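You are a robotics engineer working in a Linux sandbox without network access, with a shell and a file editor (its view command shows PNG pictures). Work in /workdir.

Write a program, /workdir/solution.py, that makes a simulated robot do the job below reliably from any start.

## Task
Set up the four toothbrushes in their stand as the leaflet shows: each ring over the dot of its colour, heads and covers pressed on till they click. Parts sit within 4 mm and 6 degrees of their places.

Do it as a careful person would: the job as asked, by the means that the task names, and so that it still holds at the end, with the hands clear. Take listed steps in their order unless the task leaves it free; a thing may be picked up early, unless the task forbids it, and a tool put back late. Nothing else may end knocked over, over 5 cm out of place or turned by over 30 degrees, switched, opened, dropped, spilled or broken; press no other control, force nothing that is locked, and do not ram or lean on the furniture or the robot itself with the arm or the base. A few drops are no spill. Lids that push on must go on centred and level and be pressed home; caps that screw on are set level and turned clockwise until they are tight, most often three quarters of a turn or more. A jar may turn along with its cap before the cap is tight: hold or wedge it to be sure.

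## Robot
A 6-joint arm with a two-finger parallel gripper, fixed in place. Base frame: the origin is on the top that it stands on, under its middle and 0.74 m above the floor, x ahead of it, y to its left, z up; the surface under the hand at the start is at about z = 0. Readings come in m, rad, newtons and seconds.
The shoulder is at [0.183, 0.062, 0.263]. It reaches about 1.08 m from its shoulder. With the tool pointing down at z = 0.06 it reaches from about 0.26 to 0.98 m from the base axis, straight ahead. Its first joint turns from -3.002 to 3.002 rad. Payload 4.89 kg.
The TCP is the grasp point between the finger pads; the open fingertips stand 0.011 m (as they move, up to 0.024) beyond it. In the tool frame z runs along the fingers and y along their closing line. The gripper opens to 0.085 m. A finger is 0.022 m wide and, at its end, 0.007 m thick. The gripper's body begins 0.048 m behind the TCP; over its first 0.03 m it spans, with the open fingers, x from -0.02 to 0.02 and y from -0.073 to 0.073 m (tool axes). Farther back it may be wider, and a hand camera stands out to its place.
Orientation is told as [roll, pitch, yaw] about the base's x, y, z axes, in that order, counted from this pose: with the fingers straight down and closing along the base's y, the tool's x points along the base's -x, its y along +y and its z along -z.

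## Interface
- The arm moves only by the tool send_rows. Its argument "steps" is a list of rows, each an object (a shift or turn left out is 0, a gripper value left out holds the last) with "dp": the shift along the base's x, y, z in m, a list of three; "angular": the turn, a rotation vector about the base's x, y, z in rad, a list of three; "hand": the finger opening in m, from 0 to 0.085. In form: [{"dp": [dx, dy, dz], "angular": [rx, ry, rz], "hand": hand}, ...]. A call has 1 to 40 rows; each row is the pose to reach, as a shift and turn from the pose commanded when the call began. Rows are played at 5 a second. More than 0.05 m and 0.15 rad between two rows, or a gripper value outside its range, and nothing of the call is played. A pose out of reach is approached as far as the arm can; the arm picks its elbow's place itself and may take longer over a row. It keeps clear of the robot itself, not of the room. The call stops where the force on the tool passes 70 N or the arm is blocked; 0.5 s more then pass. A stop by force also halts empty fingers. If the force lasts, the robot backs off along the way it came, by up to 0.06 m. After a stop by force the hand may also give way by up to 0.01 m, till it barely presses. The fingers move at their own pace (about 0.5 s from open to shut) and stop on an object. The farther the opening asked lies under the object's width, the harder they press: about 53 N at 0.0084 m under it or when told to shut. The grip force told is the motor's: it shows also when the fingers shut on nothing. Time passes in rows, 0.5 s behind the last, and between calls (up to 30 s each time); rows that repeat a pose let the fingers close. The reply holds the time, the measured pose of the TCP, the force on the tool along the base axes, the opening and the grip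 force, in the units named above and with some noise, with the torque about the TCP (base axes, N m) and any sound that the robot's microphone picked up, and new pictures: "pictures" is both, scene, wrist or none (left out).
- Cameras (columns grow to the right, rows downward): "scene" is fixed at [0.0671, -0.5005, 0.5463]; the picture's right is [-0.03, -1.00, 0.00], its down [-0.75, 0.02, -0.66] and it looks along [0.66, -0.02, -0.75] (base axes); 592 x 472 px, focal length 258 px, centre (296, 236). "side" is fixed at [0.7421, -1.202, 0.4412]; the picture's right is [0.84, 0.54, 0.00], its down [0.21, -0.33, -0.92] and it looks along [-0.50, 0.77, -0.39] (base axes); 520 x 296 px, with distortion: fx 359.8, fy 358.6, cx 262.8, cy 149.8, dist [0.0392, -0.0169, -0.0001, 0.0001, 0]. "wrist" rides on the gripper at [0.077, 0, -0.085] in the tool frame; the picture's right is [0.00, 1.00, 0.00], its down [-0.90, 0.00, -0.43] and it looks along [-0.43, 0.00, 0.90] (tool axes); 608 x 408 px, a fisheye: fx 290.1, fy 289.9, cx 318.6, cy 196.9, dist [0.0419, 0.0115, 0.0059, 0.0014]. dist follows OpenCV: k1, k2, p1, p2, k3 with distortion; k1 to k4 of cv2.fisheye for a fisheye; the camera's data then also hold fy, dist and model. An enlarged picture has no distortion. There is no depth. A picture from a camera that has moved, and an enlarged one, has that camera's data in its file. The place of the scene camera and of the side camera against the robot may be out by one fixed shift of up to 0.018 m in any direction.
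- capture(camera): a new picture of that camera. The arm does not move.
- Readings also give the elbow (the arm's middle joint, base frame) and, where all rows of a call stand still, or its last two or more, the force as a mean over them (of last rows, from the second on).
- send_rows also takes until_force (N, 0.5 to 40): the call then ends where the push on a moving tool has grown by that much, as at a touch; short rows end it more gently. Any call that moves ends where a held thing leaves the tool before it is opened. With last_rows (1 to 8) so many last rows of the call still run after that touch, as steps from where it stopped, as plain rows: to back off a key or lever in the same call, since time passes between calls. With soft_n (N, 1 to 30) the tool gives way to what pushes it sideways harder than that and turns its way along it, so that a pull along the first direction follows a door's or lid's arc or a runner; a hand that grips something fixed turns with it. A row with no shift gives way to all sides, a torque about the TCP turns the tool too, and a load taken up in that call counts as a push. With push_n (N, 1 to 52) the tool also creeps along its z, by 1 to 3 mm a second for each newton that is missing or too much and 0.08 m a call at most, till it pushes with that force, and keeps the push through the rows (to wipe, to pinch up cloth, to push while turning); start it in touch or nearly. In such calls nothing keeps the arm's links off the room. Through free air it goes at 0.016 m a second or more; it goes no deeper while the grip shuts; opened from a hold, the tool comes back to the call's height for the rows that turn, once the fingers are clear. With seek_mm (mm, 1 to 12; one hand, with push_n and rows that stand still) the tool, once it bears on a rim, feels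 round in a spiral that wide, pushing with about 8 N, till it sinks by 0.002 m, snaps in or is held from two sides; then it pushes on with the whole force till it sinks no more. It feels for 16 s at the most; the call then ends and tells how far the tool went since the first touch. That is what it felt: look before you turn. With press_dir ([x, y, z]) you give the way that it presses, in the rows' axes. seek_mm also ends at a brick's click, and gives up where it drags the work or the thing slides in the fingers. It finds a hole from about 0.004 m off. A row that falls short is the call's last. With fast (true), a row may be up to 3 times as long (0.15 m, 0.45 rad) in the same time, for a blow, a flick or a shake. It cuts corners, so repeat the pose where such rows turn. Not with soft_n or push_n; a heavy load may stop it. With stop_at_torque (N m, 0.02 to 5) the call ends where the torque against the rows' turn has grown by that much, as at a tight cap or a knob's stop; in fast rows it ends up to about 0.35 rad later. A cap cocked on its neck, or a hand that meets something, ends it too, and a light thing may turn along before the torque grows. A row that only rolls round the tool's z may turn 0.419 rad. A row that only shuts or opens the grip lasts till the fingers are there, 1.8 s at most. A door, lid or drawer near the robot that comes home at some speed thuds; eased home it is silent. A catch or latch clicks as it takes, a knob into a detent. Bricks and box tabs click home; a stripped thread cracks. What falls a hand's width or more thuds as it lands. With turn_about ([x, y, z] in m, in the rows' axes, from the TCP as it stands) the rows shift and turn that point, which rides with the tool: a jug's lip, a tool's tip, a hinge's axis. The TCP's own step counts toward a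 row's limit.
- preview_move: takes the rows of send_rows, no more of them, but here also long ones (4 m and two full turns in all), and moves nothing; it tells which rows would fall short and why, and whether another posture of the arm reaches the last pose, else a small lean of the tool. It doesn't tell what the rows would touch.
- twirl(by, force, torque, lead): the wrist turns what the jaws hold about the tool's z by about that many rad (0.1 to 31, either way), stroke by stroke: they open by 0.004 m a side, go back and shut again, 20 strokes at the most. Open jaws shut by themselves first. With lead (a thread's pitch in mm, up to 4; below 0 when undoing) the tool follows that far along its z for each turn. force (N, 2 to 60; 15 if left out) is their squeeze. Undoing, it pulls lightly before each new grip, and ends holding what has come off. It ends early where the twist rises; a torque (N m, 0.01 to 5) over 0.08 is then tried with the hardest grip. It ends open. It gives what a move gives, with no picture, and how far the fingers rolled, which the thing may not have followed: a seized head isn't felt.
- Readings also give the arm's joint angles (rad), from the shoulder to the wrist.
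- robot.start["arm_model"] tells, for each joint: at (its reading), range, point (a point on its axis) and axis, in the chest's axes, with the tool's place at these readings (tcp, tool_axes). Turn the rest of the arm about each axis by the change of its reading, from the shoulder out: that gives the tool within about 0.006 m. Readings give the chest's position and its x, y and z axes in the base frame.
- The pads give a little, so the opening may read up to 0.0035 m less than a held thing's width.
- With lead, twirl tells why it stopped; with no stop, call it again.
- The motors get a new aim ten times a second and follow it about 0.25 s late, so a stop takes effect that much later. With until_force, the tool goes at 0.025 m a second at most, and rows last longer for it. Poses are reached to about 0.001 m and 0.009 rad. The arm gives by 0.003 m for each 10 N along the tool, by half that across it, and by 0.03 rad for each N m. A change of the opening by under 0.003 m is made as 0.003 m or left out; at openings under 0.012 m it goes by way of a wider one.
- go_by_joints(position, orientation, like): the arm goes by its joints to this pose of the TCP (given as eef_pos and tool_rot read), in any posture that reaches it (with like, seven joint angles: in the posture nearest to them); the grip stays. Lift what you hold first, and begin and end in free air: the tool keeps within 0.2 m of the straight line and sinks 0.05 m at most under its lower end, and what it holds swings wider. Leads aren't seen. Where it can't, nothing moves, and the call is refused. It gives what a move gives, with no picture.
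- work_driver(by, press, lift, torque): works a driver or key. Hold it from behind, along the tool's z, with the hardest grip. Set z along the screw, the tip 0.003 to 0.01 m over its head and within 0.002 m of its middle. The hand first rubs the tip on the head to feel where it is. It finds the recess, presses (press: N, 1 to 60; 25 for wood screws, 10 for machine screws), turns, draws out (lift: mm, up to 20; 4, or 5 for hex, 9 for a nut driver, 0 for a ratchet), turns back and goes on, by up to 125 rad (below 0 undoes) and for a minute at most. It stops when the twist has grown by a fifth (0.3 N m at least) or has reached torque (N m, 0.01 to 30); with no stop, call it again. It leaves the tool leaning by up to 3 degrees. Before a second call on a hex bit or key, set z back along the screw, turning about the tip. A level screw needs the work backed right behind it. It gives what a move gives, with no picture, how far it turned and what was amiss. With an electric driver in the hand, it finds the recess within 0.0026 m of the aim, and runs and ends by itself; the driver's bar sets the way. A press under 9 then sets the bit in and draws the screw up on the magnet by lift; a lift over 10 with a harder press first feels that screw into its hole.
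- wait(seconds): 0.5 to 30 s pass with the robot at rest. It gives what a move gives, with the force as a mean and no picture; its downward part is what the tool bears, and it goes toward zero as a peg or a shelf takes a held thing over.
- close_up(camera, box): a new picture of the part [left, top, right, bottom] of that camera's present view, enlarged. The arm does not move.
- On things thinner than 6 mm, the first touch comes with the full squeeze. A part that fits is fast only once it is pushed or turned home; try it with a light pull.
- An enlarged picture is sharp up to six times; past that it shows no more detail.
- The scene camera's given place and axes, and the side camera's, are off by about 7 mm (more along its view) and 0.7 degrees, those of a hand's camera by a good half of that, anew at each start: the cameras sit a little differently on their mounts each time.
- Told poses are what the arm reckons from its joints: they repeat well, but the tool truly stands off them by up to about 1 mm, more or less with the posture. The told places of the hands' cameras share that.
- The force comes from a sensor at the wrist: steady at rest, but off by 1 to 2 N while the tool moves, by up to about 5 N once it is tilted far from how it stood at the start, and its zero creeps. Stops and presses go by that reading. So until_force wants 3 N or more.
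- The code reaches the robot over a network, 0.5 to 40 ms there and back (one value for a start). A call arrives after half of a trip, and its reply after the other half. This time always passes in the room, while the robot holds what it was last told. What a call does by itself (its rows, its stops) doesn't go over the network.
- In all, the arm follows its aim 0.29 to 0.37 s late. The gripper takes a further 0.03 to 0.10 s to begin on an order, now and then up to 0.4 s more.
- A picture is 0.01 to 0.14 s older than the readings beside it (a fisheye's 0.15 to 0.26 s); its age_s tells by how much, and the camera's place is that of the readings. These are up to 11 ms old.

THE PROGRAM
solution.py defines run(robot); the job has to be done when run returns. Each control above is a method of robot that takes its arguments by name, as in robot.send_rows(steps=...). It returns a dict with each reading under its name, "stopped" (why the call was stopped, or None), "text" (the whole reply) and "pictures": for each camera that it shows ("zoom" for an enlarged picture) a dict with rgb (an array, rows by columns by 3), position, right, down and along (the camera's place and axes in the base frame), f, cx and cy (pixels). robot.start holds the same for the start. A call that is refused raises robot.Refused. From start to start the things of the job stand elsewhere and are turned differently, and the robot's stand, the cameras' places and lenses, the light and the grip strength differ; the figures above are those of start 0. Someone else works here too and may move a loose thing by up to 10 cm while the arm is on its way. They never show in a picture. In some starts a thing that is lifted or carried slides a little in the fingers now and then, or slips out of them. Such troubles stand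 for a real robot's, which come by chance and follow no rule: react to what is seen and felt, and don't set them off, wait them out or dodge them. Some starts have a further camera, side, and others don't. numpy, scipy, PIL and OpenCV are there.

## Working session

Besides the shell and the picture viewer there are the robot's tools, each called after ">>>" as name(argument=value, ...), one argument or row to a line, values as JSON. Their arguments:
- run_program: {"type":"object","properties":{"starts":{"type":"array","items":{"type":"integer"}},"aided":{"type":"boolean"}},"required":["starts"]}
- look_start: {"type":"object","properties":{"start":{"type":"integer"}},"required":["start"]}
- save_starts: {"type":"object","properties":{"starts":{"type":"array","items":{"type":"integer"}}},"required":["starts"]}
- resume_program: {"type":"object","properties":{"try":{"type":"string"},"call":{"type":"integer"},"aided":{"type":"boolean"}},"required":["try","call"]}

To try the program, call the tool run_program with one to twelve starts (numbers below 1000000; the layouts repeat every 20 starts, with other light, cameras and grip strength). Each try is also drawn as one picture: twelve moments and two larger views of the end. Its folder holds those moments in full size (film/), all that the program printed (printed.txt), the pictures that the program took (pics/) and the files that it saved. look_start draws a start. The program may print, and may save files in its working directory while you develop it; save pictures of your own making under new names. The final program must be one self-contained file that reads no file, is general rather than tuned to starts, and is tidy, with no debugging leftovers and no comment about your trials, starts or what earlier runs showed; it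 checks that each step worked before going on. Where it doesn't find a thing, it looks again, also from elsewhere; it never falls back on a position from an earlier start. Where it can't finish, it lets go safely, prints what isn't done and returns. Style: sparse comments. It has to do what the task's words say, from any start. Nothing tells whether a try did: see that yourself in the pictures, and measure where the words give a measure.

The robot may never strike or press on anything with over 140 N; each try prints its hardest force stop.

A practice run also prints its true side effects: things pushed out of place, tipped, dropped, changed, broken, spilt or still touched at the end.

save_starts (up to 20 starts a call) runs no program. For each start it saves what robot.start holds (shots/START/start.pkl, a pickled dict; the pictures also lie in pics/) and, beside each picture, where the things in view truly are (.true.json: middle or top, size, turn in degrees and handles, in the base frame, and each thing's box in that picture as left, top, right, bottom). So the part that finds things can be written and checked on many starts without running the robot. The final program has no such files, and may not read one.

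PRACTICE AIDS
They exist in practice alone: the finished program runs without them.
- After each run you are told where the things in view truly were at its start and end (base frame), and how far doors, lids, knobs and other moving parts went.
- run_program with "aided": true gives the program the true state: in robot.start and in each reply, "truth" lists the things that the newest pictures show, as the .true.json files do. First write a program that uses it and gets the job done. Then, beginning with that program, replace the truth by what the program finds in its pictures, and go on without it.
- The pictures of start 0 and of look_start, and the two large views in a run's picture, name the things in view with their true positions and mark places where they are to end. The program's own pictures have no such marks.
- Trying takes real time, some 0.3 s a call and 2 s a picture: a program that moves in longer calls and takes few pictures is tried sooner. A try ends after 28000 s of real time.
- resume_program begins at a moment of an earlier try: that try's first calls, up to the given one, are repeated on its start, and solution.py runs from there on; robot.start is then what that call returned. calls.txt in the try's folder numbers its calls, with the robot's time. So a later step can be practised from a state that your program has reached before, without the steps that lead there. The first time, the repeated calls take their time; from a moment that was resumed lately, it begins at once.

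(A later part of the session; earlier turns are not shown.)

```bash
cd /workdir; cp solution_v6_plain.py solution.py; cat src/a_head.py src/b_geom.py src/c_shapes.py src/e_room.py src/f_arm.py
```

```text
"""Sets up four toothbrushes in their stand: handles, rings, heads, covers."""
import itertools
from contextlib import suppress
from dataclasses import dataclass

import cv2
import numpy as np
from scipy.interpolate import interp1d
from scipy.optimize import least_squares
from scipy.spatial.transform import Rotation

MM = 0.001
DEG = np.pi / 180
X, Y, Z = np.eye(3)
DOWN = np.diag([-1.0, 1.0, -1.0])


# ---------------------------------------------------------------- geometry

def unit(v):
    return v / np.maximum(np.linalg.norm(v, axis=-1, keepdims=True), 1e-12)


def wrap(angle):
    return (angle + np.pi) % (2 * np.pi) - np.pi


def turn(vector):
    return cv2.Rodrigues(np.asarray(vector, float))[0]


def turn_of(matrix):
    return Rotation.from_matrix(matrix).as_rotvec()


def tool_axes(yaw, lean=0.0, roll=0.0):
    return turn(Z * yaw) @ turn(Y * lean) @ turn(X * roll) @ DOWN


def tool_angles(axes):
    return Rotation.from_matrix(axes @ DOWN).as_euler('ZYX')


class Pose:
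    """A rigid placement. A part's origin is its foot, z its axis and x its face."""

    def __init__(self, p=(0, 0, 0), R=np.eye(3)):
        self.p, self.R = np.array(p, float), R

    def __call__(self, points):
        return np.asarray(points) @ self.R.T + self.p

    def __matmul__(self, other):
        return Pose(self(other.p), self.R @ other.R)

    def inverse(self):
        return Pose(-self.R.T @ self.p, self.R.T)

    def shifted(self, by):
        return Pose(self.p + by, self.R)

    def spun(self, angle):
        return Pose(self.p, self.R @ turn(Z * angle))

    def at(self, height):
        return self.p + self.R[:, 2] * height

    def swung(self, pivot, vector):
        R = turn(vector)
        return Pose(pivot + R @ (self.p - pivot), R @ self.R)

    @property
    def yaw(self):
        return np.arctan2(self.R[1, 0], self.R[0, 0])

    @property
    def heading(self):
        """The direction in which z leans."""
        return np.arctan2(self.R[1, 2], self.R[0, 2])

    @property
    def tilt(self):
        return np.arccos(np.clip(self.R[2, 2], -1, 1))


def upright(point, yaw=0.0):
    return Pose(point, turn(Z * yaw))


def apart(a, b):
    """How far two poses differ, a turn counting as the way of a point 3 cm out."""
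    return np.linalg.norm(a.p - b.p) + 0.03 * np.linalg.norm(turn_of(a.R @ b.R.T))


def lattice(reach, step, axes=(X, Y)):
    ticks = np.arange(-np.floor(reach / step), np.floor(reach / step) + 1) * step
    return np.array(list(itertools.product(ticks, repeat=len(axes)))) @ np.array(axes)


def combine(*shifts):
    """Every sum of one shift from each list."""
    return sum(np.array(column) for column in zip(*itertools.product(*shifts)))


# ---------------------------------------------------------------- the parts (mm)

# The stand and the trays face along x, like the parts in them.
HOLES = np.array([(0, y, 8) for y in (-90, -30, 30, 90)]) * MM
DOTS = HOLES[:, None] + np.array([(31.5, 0, 28.2), (-31.5, 0, 28.2)]) * MM
SIDE_DOTS = HOLES[:, None] + np.array([(38, 0, 10), (-38, 0, 10)]) * MM
STAND_HALF, TRAY_HALF = np.array([38, 125]) * MM, np.array([75, 125]) * MM
TRAY_FLOOR, TRAY_RIM, TRAY_WALL, CUP_TOP, TALLEST = np.array([4.4, 11.6, 2.4, 24, 208]) * MM
BACK_ROW, FRONT_ROW = (np.array([(x, y, 4.4) for y in (-90, -30, 30, 90)]) * MM for x in (-38, 38))
BOARD = Pose(4.5 * MM * Z, turn(-30 * DEG * Y))
COLOURS = {'blue': (75, 135, 210), 'pink': (230, 135, 170), 'green': (90, 180, 95), 'orange': (240, 135, 45)}


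class Shape:
    """Round pieces (foot, axis, length, r0, r1, bore), circles and lines, in a thing's frame."""

    def __init__(self, length, radius, clear=False):
        self.length, self.radius, self.clear = length * MM, radius * MM, clear
        self.pieces, self.circles, self.lines = [], [], []

    def piece(self, z0, z1, r0, r1=None, bore=0.0, foot=(0, 0, 0), axis=Z):
        r1 = r0 if r1 is None else r1
        self.pieces.append(((foot + axis * z0) * MM, axis, (z1 - z0) * MM, r0 * MM, r1 * MM, bore * MM))

    def circle(self, z, r, foot=(0, 0, 0), axis=Z, weight=1.0):
        self.circles.append(((foot + axis * z) * MM, axis, r * MM, weight))

    def rectangle(self, z, half, corner):
        for a, b, side in ((0, 1, 1), (0, 1, -1), (1, 0, 1), (1, 0, -1)):
            ends = np.full((2, 3), float(z))
            ends[:, a], ends[:, b] = (corner - half[a], half[a] - corner), side * half[b]
            self.lines.append(ends * MM)


def make_stand():
    s = Shape(36, 0, clear=True)
    for dot in DOTS.reshape(-1, 3):
        s.circle(0, 4.6, dot / MM)
    return s


def make_tray():
    s = Shape(11.6, 0, clear=True)
    s.rectangle(11.6, TRAY_HALF / MM, 16)
    s.rectangle(11.6, (TRAY_HALF - TRAY_WALL) / MM, 16)
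    return s


def make_leaflet():
    """The board's outline. It leans back from its foot."""
    s, corners = Shape(264, 0, clear=True), BOARD([(0, -0.21, 0), (0, 0.21, 0), (0, 0.21, 0.3), (0, -0.21, 0.3)])
    s.lines = [corners[[i, i - 1]] for i in range(4)]
    return s


def make_handle():
    s = Shape(147, 13.6)
    for piece in ((0, 83, 13.6), (83, 112, 13.6, 13), (112, 117, 10.2), (117, 118, 10.2, 9.2),
                  (118, 126, 5.5), (126, 127, 5.5, 4.5), (127, 146.2, 2), (146.2, 147, 2, 1.35)):
        s.piece(*piece)
    for z, r in ((112, 13), (117, 10.2), (118, 9.2), (126, 5.5), (127, 4.5)):
        s.circle(z, r)
    s.circle(146.2, 2, weight=3)
    s.circle(147, 1.35, weight=3)
    return s


def make_ring():
    s = Shape(8.3, 9.35)
    s.piece(0, 8.3, 9.35, bore=5.95)
    for z, r in itertools.product((0, 8.3), (5.95, 9.35)):
        s.circle(z, r)
    return s


def make_stem(foot_weight):
    """As much of a head as looks the same from all sides."""
    s = Shape(65.5, 6.6)
    for piece in ((0, 23, 6.6), (23, 30, 6.6, 5.35), (30, 37, 5.35, 4.3), (37, 43.5, 4.3, 3.4), (43.5, 54, 3.4)):
        s.piece(*piece)
    s.circle(0, 6.6, weight=foot_weight)
    return s


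def make_head():
    s, disc = make_stem(3), np.array([0, 0, 58.6])
    s.piece(-2.7, 1.95, 6.5, foot=disc, axis=X)
    s.circle(-2.7, 6.5, disc, X, weight=1.5)
    s.circle(1.95, 6.5, disc, X, weight=1.5)
    for count, r in ((11, 4.37), (5, 1.82)):
        for a in np.arange(count) * 2 * np.pi / count:
            foot = disc + r * np.array([0, np.cos(a), np.sin(a)])
            s.piece(1.95, 7.9, 1.0, foot=foot, axis=X)
            s.circle(7.9, 1.0, foot, X, weight=0.5)
    return s


def make_cover():
    s = Shape(86, 13, clear=True)
    s.piece(0, 84.5, 12.95)
    s.piece(0, 82.4, 10.6)
    for z, r, weight in ((0, 12.95, 1), (0, 10.6, 1), (82.5, 10.55, 2), (84.6, 12.55, 1.5), (86.1, 10.2, 1)):
        s.circle(z, r, weight=weight)
    return s


STAND, TRAY, LEAFLET, STEM = make_stand(), make_tray(), make_leaflet(), make_stem(1)
SHAPES = {'handle': make_handle(), 'ring': make_ring(), 'head': make_head(), 'cover': make_cover()}


def laid(shape):
    """The pose of a shape that lies along x with its middle over the origin."""
    return Pose((-shape.length / 2, 0, shape.radius), turn(Y * np.pi / 2))


def finger_tip(opening):
    """How far the fingertips stand beyond the TCP."""
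    return np.sqrt((57.5 * MM) ** 2 - (opening / 2 - 5.5 * MM) ** 2) - 33 * MM


# ---------------------------------------------------------------- room for the hand

class Block:
    """An upright prism with a rounded rectangle for its plan; with `wall`, only a wall that thick."""

    def __init__(self, place, half, corner, top, wall=None):
        self.place, self.half, self.corner, self.top, self.wall = place, np.array(half), corner, top, wall

    def beside(self, points):
        q = np.abs(((points - self.place.p) @ self.place.R)[..., :2]) - self.half + self.corner
        way = np.linalg.norm(np.maximum(q, 0), axis=-1) + np.minimum(q.max(-1), 0) - self.corner
        return np.maximum(way, -way - self.wall) if self.wall else way


def post(point, radius, top):
    return Block(upright(point), (radius, radius), radius, top)


def clearance(points, blocks):
    """The least distance from the points to the blocks; the last two axes are points and xyz."""
    least = np.full(points.shape[:-2], np.inf)
    for block in blocks:
        least = np.minimum(least, np.maximum(block.beside(points), points[..., 2] - block.top).min(-1))
    return least


def rise_needed(points, blocks, margin):
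    """How far the points must rise to pass over the blocks."""
    rise = np.full(points.shape[:-2], -np.inf)
    for block in blocks:
        under = np.where(block.beside(points) < margin, block.top - points[..., 2], -np.inf)
        rise = np.maximum(rise, under.max(-1))
    return rise


def hand_points(opening):
    """Points on the fingers, the gripper's body, the camera and the wrist, in the tool frame."""
    w, tip = opening / 2 / MM, finger_tip(opening) / MM
    levels = ((0, w, w + 7, 11), (6, w, w + 7, 11), (13, w, w + 8, 11), (22, w, w + 13, 11),
              (36, w, w + 27, 13), (50, w, w + 34, 16), (70, 0, (w + 104) / 2, 19), (86, 0, 70, 20))
    points = [(x, side * y, tip - back) for back, inner, outer, half in levels for side in (1, -1)
              for y in np.linspace(inner, outer, 4 if back < 10 else 2 + back // 18)
              for x in np.linspace(-half, half, 7 if back < 10 else 3)]
    points += [(40 * np.cos(a), 40 * np.sin(a), z) for a in np.arange(12) * np.pi / 6 for z in (-90, -130, -180)]
    for profile in (((45, -108), (60, -90), (88, -76), (100, -98)), ((-30, -76), (-57, -76), (-57, -120))):
        points += [(x, y, z) for x, z in np.linspace(profile[:-1], profile[1:], 4).reshape(-1, 2)
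                   for y in np.linspace(-22, 22, 6)]
    return np.array(points) * MM


def body_points(shape, pose):
    """Points on a part's hull."""
    a = np.arange(8) * np.pi / 4
    return pose([(shape.radius * np.cos(t), shape.radius * np.sin(t), z)
                 for t in a for z in np.linspace(0, shape.length, 5)])


# ---------------------------------------------------------------- the arm

class Trouble(Exception):
    """A step did not work."""


class Dropped(Trouble):
    """The held part left the fingers."""


class HemmedIn(Trouble):
    """The hand has no room to take the part where it is."""


class Missing(Trouble):
    """A search of the whole top did not find the part."""


class Arm:
    SHIFT_STEP, TURN_STEP = MM, 0.5 * DEG

    def __init__(self, robot):
        self.robot = robot
        start, model = robot.start, robot.start['arm_model']
        self.moving = [i for i, axis in enumerate(model['axis']) if np.any(axis)]
        chest = Pose(start['chest position'], np.array(start['chest axes']).T)
        self.rest = np.array(model['at'])[self.moving]
        self.limits = np.array(model['range'])[self.moving].T
        self.pivots = chest(np.array(model['point'])[self.moving])
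        self.axes = unit(np.array(model['axis'])[self.moving]) @ chest.R.T
        self.rest_tool = chest @ Pose(model['tcp'], np.array(model['tool_axes']).T)
        self.mount, self.opening, self.clicks = np.zeros(6), min(start['gripper_width'], 0.085), 0
        self.read(start)
        self.aim, self.misses = self.tool, []
        self.eye = View(start['pictures']['wrist'])
        self.eye_in_tool = self.tool.inverse() @ self.eye.told

    def read(self, reply):
        self.tool = Pose(reply['eef_pos'], Rotation.from_euler('xyz', reply['tool_rot']).as_matrix() @ DOWN)
        self.joints = np.array(reply['joint angles'])[self.moving]
        self.force = np.array(reply['contact_force'])
        self.width, self.stopped = reply['gripper_width'], reply.get('stopped')
        self.clicks += any(word in str(reply.get('heard')) for word in ('snap', 'click'))
        return reply

    def chain(self, joints):
        """The tool's pose, its Jacobian and the joints' places at these joint angles."""
        R, p, pivots, axes = np.eye(3), np.zeros(3), [], []
        for pivot, axis, angle in zip(self.pivots, self.axes, joints - self.rest):
            pivots.append(R @ pivot + p)
            axes.append(R @ axis)
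            R = R @ turn(axis * angle)
            p = pivots[-1] - R @ pivot
        tool, pivots, axes = Pose(p, R) @ self.rest_tool, np.array(pivots), np.array(axes)
        return tool, np.hstack([np.cross(axes, tool.p - pivots), axes]).T, pivots

    def solve(self, goal):
        """The joint angles for a pose, or None where the arm cannot comfortably take it."""
        bearing = np.arctan2(*(goal.p - self.pivots[0])[1::-1])
        joints = np.array([bearing - 0.2, 0.3, 1.5, 1.8, np.pi / 2, 0.0])
        joints[5] = joints[0] - tool_angles(goal.R)[0]
        low, high = self.limits[0] + 0.06, self.limits[1] - 0.06
        low[2], high[2] = low[2] + 0.22, high[2] - 0.035
        low[4], high[4] = 15 * DEG, 140 * DEG  # bent farther, the wrist brings the hand against the arm
        for _ in range(25):
            tool, jacobian, _ = self.chain(joints)
            error = np.r_[goal.p - tool.p, turn_of(goal.R @ tool.R.T)]
            if np.abs(error).max() < 5e-4:
                joints[5] = wrap(joints[5])
                return joints if low[5] < joints[5] < high[5] else None
            step = np.linalg.solve(jacobian.T @ jacobian + 1e-5 * np.eye(6), jacobian.T @ error)
            joints = joints + step / max(1.0, 2 * np.abs(step).max())
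            joints[:5] = np.clip(joints[:5], low[:5], high[:5])
        return None

    def easy_yaw(self, point):
        """The yaw that leaves the last joint in the middle of its range there."""
        return np.arctan2(*(point - self.pivots[0])[1::-1]) - 0.2

    def within_reach(self, point):
        return 0.2 < np.linalg.norm((point - self.pivots[0])[:2]) < 1.05

    def reaches(self, *poses):
        """Whether the arm can take all the poses; near its own base the robot is asked about the last."""
        if any(self.solve(pose) is None or any(apart(pose, miss) < 0.02 for miss in self.misses) for pose in poses):
            return False
        goal = poses[-1]
        if np.linalg.norm((goal.p - self.pivots[0])[:2]) > 0.33:
            return True
        return 'fall short' not in self.robot.preview_move(steps=[self.row(pose) for pose in poses[-2:]])['text']

    def row(self, pose):
        return {'dp': (pose.p - self.aim.p).tolist(), 'angular': turn_of(pose.R @ self.aim.R.T).tolist()}

    def send(self, poses, **options):
        """Plays the poses as rows. Returns the reply."""
        while True:
            rows = [{**self.row(pose), 'hand': self.opening} for pose in poses[:40]]
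            count = next((i for i, row in enumerate(rows) if np.linalg.norm(row['angular']) > 2.8), len(rows))
            try:
                reply = self.read(self.robot.send_rows(steps=rows[:count], **options))
            except self.robot.Refused as refusal:
                raise Trouble('the arm refused a move') from refusal
            self.aim, poses = poses[count - 1], poses[count:]
            if reply['stopped'] or (poses and np.linalg.norm(self.aim.p - self.tool.p) > 0.01):
                self.aim, poses = self.tool, []
            if 'left the tool' in (reply['stopped'] or ''):
                raise Dropped('it slipped out of the fingers')
            if not poses:
                return reply

    def follow(self, corners, step=0.04, hold=2, **options):
        """Goes through the poses by straight lines; tells whether it got to the last."""
        poses, last = [], self.aim
        for corner in corners:
            twist = turn_of(corner.R @ last.R.T)
            count = int(max(np.linalg.norm(corner.p - last.p) / step, np.linalg.norm(twist) / 0.14)) + 1
            poses += [Pose(last.p + (corner.p - last.p) * t, turn(twist * t) @ last.R)
                      for t in np.arange(1, count + 1) / count]
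            last = corner
        reply = self.send(poses + [last] * hold, **options)
        self.aim = self.tool
        return not reply['stopped'] and np.linalg.norm(self.tool.p - last.p) < 4 * MM

    def unwind(self, point, height=0.47):
        """Where straight lines get nowhere: rises, and goes by the joints into its usual posture over the point."""
        self.follow([self.tool.shifted(Z * max(0.0, height - self.tool.p[2]))])
        yaw = self.easy_yaw(point)
        goal, like = Pose([*point[:2], height], tool_axes(yaw)), np.zeros(7)
        if self.tool.p[2] > height - 0.05 and self.solve(goal) is not None:
            like[self.moving] = self.solve(goal)
            with suppress(self.robot.Refused):
                self.read(self.robot.go_by_joints(position=goal.p.tolist(), orientation=[0, 0, yaw],
                                                  like=like.tolist()))
            self.aim = self.tool

    def settle(self, goal, lever):
        """Puts the point `lever` of the tool exactly in place. The arm moves in whole steps of
        shift and turn, so a slight tilt makes up what lies between two shifts."""
        for gain in (1, 0.75, 0.75):
            twist = turn_of(goal.R @ self.tool.R.T)
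            turns = np.vstack([np.zeros(3), np.round(twist / self.TURN_STEP) + lattice(1, 1)]) * self.TURN_STEP
            left = goal(lever) - self.tool(lever) - np.cross(turns, self.tool.R @ lever)
            shifts = np.round(left / self.SHIFT_STEP) * self.SHIFT_STEP
            cost = np.linalg.norm(np.hstack([(left - shifts)[:, :2], 0.012 * (turns - twist)]), axis=1)
            best = cost.argmin()
            if cost[0] < cost[best] + 0.1 * MM and not shifts[0, :2].any() and abs(shifts[0, 2]) < 1.5 * MM:
                return
            self.shift(gain * shifts[best], gain * turns[best])

    def shift(self, by, twist=np.zeros(3)):
        return self.send([Pose(self.aim.p + by, turn(twist) @ self.aim.R)] * 2)

    def grip(self, opening):
        self.opening = opening
        self.send([self.aim] * 3)

    def picture(self, points=None):
        """A wrist picture, enlarged round the points if any are given."""
        if points is None:
            picture = self.robot.capture(camera='wrist')['pictures']['wrist']
        else:
            self.eye.told = self.tool @ self.eye_in_tool
            pixels = self.eye.remount(self.mount).project(points)
            half = np.clip(np.ptp(pixels, axis=0).max() / 2 + 6, 34, 200)
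            middle = np.clip((pixels.min(0) + pixels.max(0)) / 2, half, self.eye.size - half)
            box = [int(v) for v in (*(middle - half), *(middle + half))]
            picture = self.robot.close_up(camera='wrist', box=box)['pictures']['zoom']
        return View(picture, self.mount, self.tool, self.width)
```

```bash
cd /workdir; sed -n 1,540p src/h_job.py
```

```text
# ---------------------------------------------------------------- what is known of the table

@dataclass(frozen=True)
class Kind:
    """How a part is held, put on and told in a picture. Lengths are in m."""
    width: float
    opening: float
    squeeze: float
    low: float  # the pads may bear from this height over its foot
    high: float  # to this one
    seat: float  # where its foot ends, over the handle's foot
    gate: float  # where its foot passes the way in
    slack: float  # it goes freely till it is this far over its seat
    tiers: tuple  # radius and top of each part of its hull
    good_fit: float  # shares of its outline that lie on edges
    least_fit: float
    lying_fit: float
    faced: bool = False
    clicks: bool = False
    bias: float = 0.0
    sway: float = 0.003

    @property
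    def hand(self):
        """Points on the open hand, and on the fingertips once they have closed on the part."""
        closed = hand_points(self.width + 2 * MM)
        return np.vstack([hand_points(self.opening), closed[closed[:, 2] > 0.015]])


KINDS = {
    'handle': Kind(width=0.0267, opening=0.037, squeeze=0.018, low=0.086, high=0.112, seat=0.0, gate=0.028,
                   slack=-0.004, tiers=((0.0136, 0.113), (0.0102, 0.118), (0.0055, 0.147)),
                   good_fit=0.52, least_fit=0.34, lying_fit=0.46, faced=True),
    'ring': Kind(width=0.0184, opening=0.028, squeeze=0.012, low=0.0012, high=0.009, seat=0.118, gate=0.127,
                 slack=-0.004, tiers=((0.0094, 0.009),), good_fit=0.58, least_fit=0.5, lying_fit=0.2),
    'head': Kind(width=0.013, opening=0.024, squeeze=0.0, low=0.008, high=0.023, seat=0.127, gate=0.147,
                 slack=0.014, tiers=((0.009, 0.066),), good_fit=0.52, least_fit=0.4, lying_fit=0.36,
                 faced=True, clicks=True, sway=0.015),
    'cover': Kind(width=0.0255, opening=0.040, squeeze=0.017, low=0.052, high=0.084, seat=0.112, gate=0.193,
                  slack=0.009, tiers=((0.013, 0.086),), good_fit=0.4, least_fit=0.26, lying_fit=0.3,
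                  clicks=True, bias=0.0015),
}
STEPS = list(KINDS)


class Part:
    """`pose` is where the part was last seen, `place` the hole that it stands in or over."""

    def __init__(self, name, pose, colour=None):
        self.name, self.pose, self.colour = name, pose, colour
        self.kind, self.shape = KINDS[name], SHAPES[name]
        self.place, self.fast, self.lost, self.face_unseen = None, False, False, name == 'handle'
        self.tries, self.bumps = 12, []

    @property
    def lying(self):
        return self.pose.tilt > 45 * DEG

    @property
    def middle(self):
        return self.pose.at(self.shape.length / 2)

    @property
    def way_out(self):
        """The shift that takes the fingers from their grip to clear above the part."""
        return max(0.04, self.shape.length - self.kind.low + 0.014) * (Z if self.lying else self.pose.R[:, 2])

    def faced(self, pose, view):
        """The pose, for a handle turned to where the view shows its button."""
        turned = see_button(pose, view) if self.name == 'handle' else None
        self.face_unseen &= turned is None
        return turned or pose

    def shyness(self, tool):
        """What speaks against a grip near those in which the hand met something."""
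        return sum(30 * np.exp(-(apart(tool, bump) / 0.025) ** 2) for bump in self.bumps)

    def lose(self):
        self.lost, self.face_unseen = True, self.name == 'handle'

    def blocks(self):
        if not self.lying:
            return [post(self.pose.at(top / 2), radius + top / 2 * self.pose.tilt, self.pose.p[2] + top)
                    for radius, top in self.kind.tiers]
        top = max(self.pose.p[2], self.pose.at(self.shape.length)[2]) + self.shape.radius
        return [Block(upright(self.middle, self.pose.heading), (self.shape.length / 2, self.shape.radius), MM, top)]

    def box(self, pose=None, margin=0.0):
        r, length = self.shape.radius + margin, self.shape.length
        return (pose or self.pose)(list(itertools.product((-r, r), (-r, r), (-margin / 2, length + margin / 2))))


class Table:
    """The things on the table. The robot's hand and what it holds are the Job's business."""

    def __init__(self):
        self.stand, self.dots, self.leaflet = None, None, None
        self.trays, self.fixtures, self.parts = [], [], []
        self.held = None

    def resting(self, but=None):
        return [part for part in self.parts if not part.lost and part is not self.held and part is not but]

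    @property
    def centre(self):
        return (self.trays[0].p + self.trays[1].p) / 2

    def member(self, name, place):
        return next((part for part in self.parts if part.name == name and part.place == place), None)

    def is_on(self, name, place):
        part = self.member(name, place)
        return bool(part) and not part.lost and part is not self.held and part.fast == part.kind.clicks

    def is_ready(self, name, place):
        return all(self.is_on(earlier, place) for earlier in STEPS[:STEPS.index(name)])

    def home(self, part, place):
        return self.stand @ upright(HOLES[place] + Z * part.kind.seat)

    def is_over(self, part, place):
        return np.linalg.norm((part.pose.p - self.home(part, place).p)[:2]) < 0.02

    def bodies(self, but=None):
        """The parts' hulls. A lost part may still be on its brush."""
        return [block for part in self.parts if part is not self.held and part is not but
                and (part.place is not None or not part.lost) for block in part.blocks()]

    def is_taken(self, part, pose):
        """Whether another part is known to be where the pose would put this one."""
        return clearance(pose.at(part.shape.length / 2)[None], self.bodies(part)) < 0

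    def floors(self):
        stand = [Block(self.stand, STAND_HALF, 0.01, STAND.length)] if self.stand else []
        return stand + [Block(tray, TRAY_HALF, 0.014, TRAY_FLOOR) for tray in self.trays]

    def floor(self, points):
        return np.max([block.top * (block.beside(points) < 0) for block in self.floors()], 0)

    def blocks(self, but=None):
        found = self.floors() + self.fixtures + self.bodies(but)
        found += [Block(tray, TRAY_HALF, 0.014, TRAY_RIM, TRAY_WALL) for tray in self.trays]
        if self.trays:
            found += [post(self.trays[0](slot), 0.017, CUP_TOP) for slot in BACK_ROW]
            found += [post(self.trays[1](slot), 0.003, 0.02) for slot in FRONT_ROW]
        return found

    def fence(self, trays, otherwise):
        """Until their contents are known, trays count as tall. The leaflet stands behind them."""
        places = np.array([tray.p for tray in trays] or [otherwise])
        back = places[:, 0].min() - TRAY_HALF[0] - 0.13
        self.fixtures = [Block(upright((back - 0.3, places[:, 1].mean(), 0)), (0.3, 0.7), 0.01, 0.295)]
        self.fixtures += [Block(tray, TRAY_HALF + 0.02, 0.01, 0.155) for tray in trays]

    def furnish(self, handles, heads):
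        """Notes the two trays, the parts in their slots, and the tub at the end of the row."""
        self.trays = [handles, heads]
        self.fence(self.trays, handles.p)
        outward = np.sign(handles.inverse()(heads.p)[1]) * -Y
        self.fixtures[1:] = [Block(handles @ upright(outward * 0.29 - X * 0.1), (0.16, 0.13), 0.01, 0.1)]
        self.parts = [Part(name, tray @ upright(slot)) for name, tray, row in
                      (('handle', handles, BACK_ROW), ('head', heads, FRONT_ROW), ('cover', heads, BACK_ROW))
                      for slot in row]
        for colour in self.dots:
            self.parts.append(Part('ring', handles @ upright(0.06 * X), colour))
            self.parts[-1].lose()

    def move(self, poses):
        """The stand and the trays are now at these poses; what stood in them has gone along."""
        for part in self.resting():
            for block, pose in zip(self.floors(), poses):
                if block.beside(part.pose.p) < 0:
                    part.pose = pose @ block.place.inverse() @ part.pose
                    break
        self.stand, *self.trays = poses

    def walls(self, part):
        """What stands up from the floor near the part."""
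        return [block for block in self.blocks(part)
                if block.beside(part.middle) < 0.3 and block.top > self.floor(part.middle) + MM]

    def low_room(self, tools, part, hand):
        """The clearance of the hand at each of the tool poses, close over the floor by the part."""
        walls = self.walls(part)
        points, body = np.array([tool(hand) for tool in tools]), hand[:, 2] < -0.04
        above = points[..., 2] - self.floor(points)
        room = np.minimum(clearance(points[:, ~body], walls), clearance(points[:, body], walls) - 0.008)
        return np.where((above.min(1) < MM) | (above[:, body].min(1) < 0.01), -0.02, room)

    def room(self, tools, part, pose):
        """The clearance of the open hand at each of the tool poses, taken round the standing part at that pose."""
        near = [block for block in self.blocks(part) if block.top > pose.p[2] + part.kind.low - MM
                and block.beside(pose.p) < 0.2
                and (block.beside(pose.p) > 0 or block.top > pose.at(part.kind.high)[2])]
        hand = part.kind.hand
        return clearance(np.array([tool(hand) for tool in tools]), near)

    def free_spots(self, near):
        """Bare places on the top, along the row of trays, the best first."""
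        a, b = (tray.p for tray in self.trays)
        spots = combine(a + (b - a) * np.linspace(-0.1, 1.1, 19)[:, None], np.arange(-0.06, 0.19, 0.03)[:, None] * X)
        room = np.min([block.beside(spots) for block in self.blocks()], 0)
        order = np.argsort(0.05 * np.linalg.norm(spots - near, axis=1) - np.minimum(room, 0.08))
        return spots[order][room[order] > 0.03]


# ---------------------------------------------------------------- moving about and looking

class Scout(Table):
    def __init__(self, robot):
        super().__init__()
        self.robot, self.arm, self.in_hand, self.wary = robot, Arm(robot), None, False

    def hull(self):
        hand = hand_points(self.arm.opening)
        return np.vstack([hand, body_points(self.held.shape, self.in_hand)]) if self.held else hand

    def others(self, but=None):
        """What may hide a thing from the camera."""
        held = [(self.held.shape, self.arm.tool @ self.in_hand)] if self.held else []
        return held + [(part.shape, part.pose) for part in self.resting(but)]

    def route(self, goal, joints):
        """Poses from here to over the goal, clear of all that is known, turning where the arm has room."""
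        arm = self.arm
        start, end = tool_angles(arm.tool.R), tool_angles(goal.R)
        swing = joints[0] - joints[5] - arm.joints[0] + arm.joints[5]
        end[0] = start[0] + swing + wrap(end[0] - start[0] - swing)
        sweep = np.abs(end - start).sum()
        hub = (arm.tool.p + goal.p) / 2
        if sweep > 0.4:
            out = (hub - arm.pivots[0]) * (1, 1, 0)
            hub = hub - out + unit(out) * np.clip(np.linalg.norm(out), 0.42, 0.7)
        line = np.vstack([np.linspace(arm.tool.p, hub, 50, endpoint=False), np.linspace(hub, goal.p, 51)])
        radius = np.linalg.norm((line[1:] - arm.pivots[0])[:, :2], axis=1)
        turns = np.clip(np.minimum(radius - 0.36, 0.76 - radius), 1e-3, 0.04)
        turns /= turns.sum()
        effort = np.maximum(np.linalg.norm(np.diff(line, axis=0), axis=1) / 0.04, turns * sweep / 0.135) + 1e-6
        table = np.c_[line, start + np.r_[0, np.cumsum(turns)][:, None] * (end - start)]
        rows = interp1d(np.r_[0, np.cumsum(effort)], table.T, fill_value='extrapolate')(
            np.linspace(0, effort.sum(), int(effort.sum()) + 2)).T
        poses, hull = [Pose(row[:3], tool_axes(*row[3:])) for row in rows], self.hull()
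        blocks = self.blocks()
        if any(part.lost and part.name != 'ring' for part in self.parts):
            blocks.append(post(arm.pivots[0], 0.65 if self.held else 2, TALLEST))
        rise = rise_needed(np.array([pose(hull) for pose in poses]), blocks, 0.018)
        heights = rows[:, 2] + np.maximum(rise + (0.02 if self.held else 0.011), 0)
        needed = np.pad(np.where(rise > -0.03, heights, 0), 2, 'edge')
        heights = np.maximum(heights, np.lib.stride_tricks.sliding_window_view(needed, 5).max(1))
        heights = np.minimum(np.maximum.accumulate(heights), np.maximum.accumulate(heights[::-1])[::-1])
        poses = [Pose([*pose.p[:2], z], pose.R) for pose, z in zip(poses, heights)]
        return poses[:1] * (2 if heights[0] > arm.tool.p[2] + 0.002 else 0) + poses[1:] + poses[-1:]

    def travel(self, goal):
        """Once something has gone wrong, the hand feels its way down."""
        arm, joints = self.arm, self.arm.solve(goal)
        if apart(goal, arm.tool) < 0.006 and arm.follow([goal], hold=0):
            return
        for attempt in range(0 if joints is None else 4):
            if attempt == 3 and self.stand:
                arm.unwind(self.stand.p)
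            elif attempt >= 2:
                self.sidestep(goal)
            route = self.route(goal, joints)
            if self.wary and route[-1].p[2] > goal.p[2] + 0.008:
                there = arm.follow(route, step=0.045, hold=0) and arm.follow([goal], step=0.01, hold=1, until_force=8)
            else:
                there = arm.follow(route + [goal], step=0.045, hold=1)
            if there:
                return
            if arm.stopped:
                raise Trouble('the hand met something on its way')
        arm.misses.append(goal)
        raise Trouble('the arm could not get there')

    def sidestep(self, goal):
        """Where the arm stops short of the robot's own body: a little outwards, then round the base."""
        arm = self.arm
        out = unit((arm.tool.p - arm.pivots[0]) * (1, 1, 0))
        side = np.cross(Z, out) * np.sign(np.cross(out, goal.p - arm.tool.p)[2])
        poses = [arm.tool.shifted(0.02 * out + way * side) for way in (0, 0.04, 0.08, 0.12)]
        rise = rise_needed(np.vstack([pose(self.hull()) for pose in poses]), self.blocks(), 0.018) + 0.011
        arm.follow([pose.shifted(Z * max(rise, 0)) for pose in poses], hold=0)

    def go_up(self):
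        """Straight up, over anything that may stand where it is not known to."""
        rise = TALLEST + 0.01 - self.arm.tool(self.hull())[:, 2].min()
        if rise > 0:
            self.arm.follow([self.arm.tool.shifted(Z * rise)], hold=0)

    def look_at(self, point, distance, yaw, lean=15 * DEG):
        """Points the wrist camera at the place, from as near that direction as the arm allows."""
        if not self.held:
            self.arm.opening = 0.085
        choices = itertools.product(np.arange(-6, 6) * np.pi / 6, (0, -0.4, 0.3, -0.7), (0, 0.05, 0.12))
        hull, blocks = self.hull(), self.blocks()
        for off, tip, back in sorted(choices, key=lambda c: abs(c[0]) + 3 * abs(c[1]) + 20 * c[2]):
            axes = tool_axes(yaw + off, lean + tip)
            eye = Pose((0, 0, 0), axes) @ self.arm.eye_in_tool
            goal = Pose(point - (distance + back) * eye.R @ unit(np.array([0, -0.15, 1])) - eye.p, axes)
            if clearance(goal(hull), blocks) > 0.015 and self.arm.reaches(goal):
                return self.travel(goal)
        raise Trouble('the arm could not look there')

    def overview(self, point, yaw=0.0, enlarged=None):
        """A picture from over the place or, where the arm cannot get there, from where it is."""
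        with suppress(Trouble):
            self.look_at(point, 0.32, yaw)
        return self.arm.picture(enlarged)

    def fixed_views(self):
        return [View(self.robot.capture(camera=name)['pictures'][name])
                for name in ('scene', 'side') if name in self.robot.start['pictures']]

    def guesses(self, shape):
        """Rough places of the stand or the trays: first from the start's picture, then from new ones."""
        for _, pose in find_slabs(View(self.robot.start['pictures']['scene']), shape, 1 if shape is STAND else 2):
            yield pose
        for views in (lambda: [self.arm.picture()], self.fixed_views):
            found = sorted((slab for view in views() for slab in find_slabs(view, shape, 3)), key=lambda s: -s[0])
            yield from (pose for merit, pose in found if merit > 0.45 and self.arm.within_reach(pose.p))

    def survey(self):
        scene = View(self.robot.start['pictures']['scene'])
        for tries_left in (2, 1, 0):
            self.fence([pose for _, pose in find_slabs(scene, TRAY, 2)], self.robot.start['eef_pos'])
            try:
                self.find_stand()
                self.calibrate()
                self.furnish(*self.find_trays())
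                return self.find_rings()
            except Trouble:
                self.go_up()
                if not tries_left:
                    raise

    def find_stand(self):
        for guess in self.guesses(STAND):
            view = self.overview(guess.at(STAND.length), self.arm.easy_yaw(guess.p))
            starts = [guess] + [pose for _, pose in find_slabs(view, STAND, 1)]
            pose, share = best_fit(fit_dots(start, view, 0.024, 6 * DEG) for start in starts)
            pose, dots = read_dots(pose, view)
            if share > 0.45 and dots:
                self.stand, self.dots = upright(pose.p * (1, 1, 0), pose.yaw), dots
                return
        raise Trouble('the stand was not found')

    def calibrate(self):
        """Looks at the stand's dots from several sides to learn how the wrist camera really sits."""
        arm, sightings = self.arm, []
        middle = arm.easy_yaw(self.stand.p)
        for off, lean, distance in ((0, 0, 0.2), (100, 5, 0.24), (50, 40, 0.26), (-50, -15, 0.29), (-110, 20, 0.26)):
            self.look_at(self.stand.at(STAND.length), distance, middle + off * DEG, lean * DEG)
            view = arm.picture(self.stand(DOTS.reshape(-1, 3) * (1.5, 1.25, 1)))
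            pose, share = fit_dots(self.stand, view, 0.02, 3 * DEG)
            if share < 0.5:
                raise Trouble('the stand did not stay in place')
            sightings.append((view, view.project(pose(DOTS.reshape(-1, 3)))))
            arm.mount, self.stand = calibrate(sightings, self.stand)

    def fit_slab(self, shape, guess, view):
        """The stand or a tray at or near the guess, or None."""
        starts = [pose.spun(np.pi * (np.cos(pose.yaw - guess.yaw) < 0)).shifted(Z * guess.p[2])
                  for _, pose in find_slabs(view, shape, 2) if np.linalg.norm(pose.p - guess.p) < 0.14]
        pose, share = best_fit(fit_level(shape, start, view, 0.02, 4.5 * DEG) for start in [guess] + starts)
        return pose if share > 0.25 else None

    def find_trays(self):
        found = {}
        for guess in self.guesses(TRAY):
            if any(np.linalg.norm(guess.p - tray.p) < 0.12 for tray in found.values()):
                continue
            tray = self.fit_slab(TRAY, guess, self.overview(guess.p))
            if not tray:
                continue
            view = self.arm.picture(tray(np.vstack(TRAY.lines)))
            tray, _ = fit_level(TRAY, tray, view, 0.003, 1.2 * DEG, step=0.5 * MM)
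            name, tray = read_tray(tray, view)
            found[name] = tray
            if len(found) == 2:
                return found['handle'], found['head']
        raise Trouble('the two trays were not found')

    def find_leaflet(self):
        """Draws the fence back to the leaflet itself, since what rolls may end at its foot."""
        pose = upright(self.centre - 0.22 * X)
        view = self.overview(pose.at(0.1))
        for reach, swing, step in ((0.14, 24 * DEG, 4 * MM), (0.008, 3 * DEG, MM)):
            pose, share = fit_level(LEAFLET, pose, view, reach, swing, step=step)
        if share > 0.5:
            self.leaflet = pose
            self.fixtures[:1] = [Block(pose @ upright(-0.45 * X), (0.3, 0.7), 0.01, 0.295),
                                 Block(pose @ BOARD @ upright(-0.07 * X), (0.07, 0.212), MM, 0.275)]

    def review(self):
        """Looks whether the stand, a tray or a loose ring has been moved."""
        poses = []
        for shape, old in zip((STAND, TRAY, TRAY), (self.stand, *self.trays)):
            new = self.fit_slab(shape, old, self.overview(old.at(shape.length)))
            poses.append(new if new and apart(new, old) > 0.004 else old)
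        self.move(poses)
        self.find_rings()

    def find_rings(self):
        """Finds the rings that lie on or near the handles' tray."""
        middle = self.trays[0](0.06 * X)
        rings = [part for part in self.parts if part.name == 'ring' and part.place is None and part is not self.held
                 and np.linalg.norm((part.pose.p - middle)[:2]) < 0.16]
        for ring in rings:
            ring.lost = True
        views = self.loose_things(middle, 0.16) if rings else []
        for ring in rings:
            for pose in self.candidates(ring, views, middle, lying=False)[:1]:
                ring.pose, ring.lost = pose, False

    def is_open(self, point):
        """Whether the point is on the open top round the trays."""
        ahead, aside, _ = point - self.centre
        fenced = clearance(point[None], self.fixtures) < 0
        return abs(ahead) < 0.4 and abs(aside) < 0.7 and self.arm.within_reach(point) and not fenced

    def loose_things(self, middle, reach):
        """Two views of the place, in which the fingers and what is accounted for do not count."""
        views = []
        for side in sorted((1, -1), key=lambda side: side * (middle - self.arm.tool.p)[1]):
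            view = self.overview(middle + side * 0.07 * Y, enlarged=middle + lattice(reach, reach))
            hand = hand_points(view.opening)
            fingers = hand[(hand[:, 2] > -0.06) & (hand[:, 0] < 0.03)]
            for finger in (1, -1):
                view.overlook(view.tool(fingers[finger * fingers[:, 1] > 0.03]))
            for part in self.resting():
                view.overlook(body_points(part.shape, part.pose))
            for dot in self.stand(np.vstack([DOTS, SIDE_DOTS]).reshape(-1, 3)):
                view.overlook(dot + lattice(3 * MM, 3 * MM, np.eye(3)))
            for tray, (outer, inner) in itertools.product(self.trays, zip(TRAY.lines[:4], TRAY.lines[4:])):
                view.overlook(tray(np.vstack([outer, inner])))
                view.overlook(tray(outer * (1, 1, 0)))
                view.overlook(tray(inner * (1, 1, TRAY_FLOOR / TRAY_RIM)))
            views.append(view)
        return views

    def candidates(self, part, views, middle, lying):
        """Poses in which the pictures may show the part, standing or lying, the likeliest first."""
        shape = STEM if part.name == 'head' else part.shape
        if part.name == 'ring':
            spots = [blob for view in views for blob in ring_blobs(view, middle, 0.2, self.dots[part.colour])]
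            reach, step = 0.012, MM
        else:
            spots, reach, step = middle + lattice(0.1, 0.05), 0.025, (2 if lying else 1) * MM
        poses = [upright((0, 0, 0), yaw) @ laid(shape) for yaw in np.arange(72) * 5 * DEG] if lying else [Pose()]
        found = []
        for spot in np.reshape(spots, (-1, 3)) * (1, 1, 0):
            shifts = lattice(reach, step)
            shifts[:, 2] = self.floor(spot + shifts)
            found.append(search(shape, [pose.shifted(spot) for pose in poses], shifts, views, 0.6 * step))
        found = [fit for fit in found if self.is_open(fit[0].at(shape.length / 2))]
        spread = (0.01, 0.01, 0.003, 0.1, 0.1, 0.1) if lying else (0.01, 0.01, 1e-4, 0.003, 0.003, 1e-4)
        fits = [refine(shape, pose, views, spread) for pose, _ in sorted(found, key=lambda fit: -fit[1])[:8]]
        return [pose for pose, share in sorted(fits, key=lambda fit: -fit[1])
                if share > 0.2 and not self.is_taken(part, pose)]

    def search_for(self, part, place):
        """Looks for a lost part: on the brush, where it was, and then farther and farther round."""
        last = part.pose
        self.go_up()
        if self.is_over(part, place):
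            if self.examine(part, self.home(part, place), place):
                return
        elif self.examine(part, last if part.lying else upright([*last.p[:2], self.floor(last.p)], last.yaw)):
            return
        if not self.leaflet:
            self.find_leaflet()
        spots = [spot for spot in last.p * (1, 1, 0) + lattice(0.8, 0.2)
                 if any(map(self.is_open, spot + lattice(0.07, 0.07)))]
        for spot in sorted(spots, key=lambda spot: np.linalg.norm(spot - last.p)):
            views = self.loose_things(spot, 0.14)
            for lying in (False, True):
                if any(self.examine(part, pose) for pose in self.candidates(part, views, spot, lying)[:2]):
                    return
        part.pose, part.place, part.fast = last, None, False
        raise Missing('it was not found')

    def examine(self, part, pose, place=None):
        """Looks from two sides whether the lost part is at that pose."""
        part.pose, part.place, part.lost = pose, place, False
        with suppress(Trouble):
            seen = self.locate_lying(part) if part.lying else self.locate_twice(part)
            if seen and (place is not None or not self.is_taken(part, part.pose)):
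                part.fast = part.fast and place is not None
                return True
        part.lose()
        self.go_up()
        return False

    def has_colour(self, part, pose, view):
        return part.colour is None or ring_colour(pose, view, self.dots, self.others(part)) == part.colour

    def locate(self, part, yaw=None):
        """Looks closely at a standing part, from here or from that side; corrects its pose if it is there."""
        if yaw is not None:
            try:
                self.look_at(part.middle, 0.22, yaw, -10 * DEG)
            except Trouble:
                return False
        view = self.arm.picture(part.box(margin=0.008))
        others, start, fits = self.others(part), upright(part.pose.p, part.pose.yaw), []
        shifts, sway = lattice(8 * MM, 0.7 * MM), part.kind.sway
        spread = [0.01, 0.01, 1e-4, sway, sway, 0.3 if part.kind.faced else 1e-4]
        if part.place is None:
            start.p[2] = self.floor(start.p)
        elif part.name != 'handle':
            start.p[:2] = self.member('handle', part.place).pose.p[:2]
            shifts = combine(lattice(1.4 * MM, 0.7 * MM), lattice(9 * MM, MM, [Z]))
            spread[:3] = 0.0005, 0.0005, 0.01
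        trials = [([start], shifts, spread, 1.0)]
        if part.name == 'head':
            trials.append(([start.spun(a) for a in np.arange(-180, 180, 8) * DEG], shifts, spread, 1.0))
        if part.place is None:
            leans = lattice(8, 1) * (4 if part.name == 'ring' else 1.5) * DEG
            poses = [start.swung(start.p, lean).shifted(Z * part.shape.radius * np.linalg.norm(lean)) for lean in leans]
            trials.append((poses, lattice(4 * MM, 0.7 * MM), [*spread[:3], 0.03, 0.03, spread[5]], 0.8))
        for poses, shifts, spread, trust in trials:
            pose, _ = search(part.shape, poses, shifts, [view], 0.5 * MM, others)
            prior = Pose([*start.p[:2], pose.p[2]], pose.R)
            pose, share = best_fit(refine(part.shape, spun, [view], spread, prior, others=others)
                                   for spun in likely_spins(part.shape, pose, [view], 16 * DEG))
            fits.append((pose, share * trust))
            if share > part.kind.good_fit:
                break
        pose, share = best_fit(fits)
        if share < part.kind.least_fit or not self.has_colour(part, pose, view):
            return False
        pose = part.faced(pose, view)
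        part.pose = pose if pose.tilt > 2 * DEG else upright(pose.p, pose.yaw)
        return True

    def locate_twice(self, part):
        """Whether looks from two sides agree on a standing part."""
```

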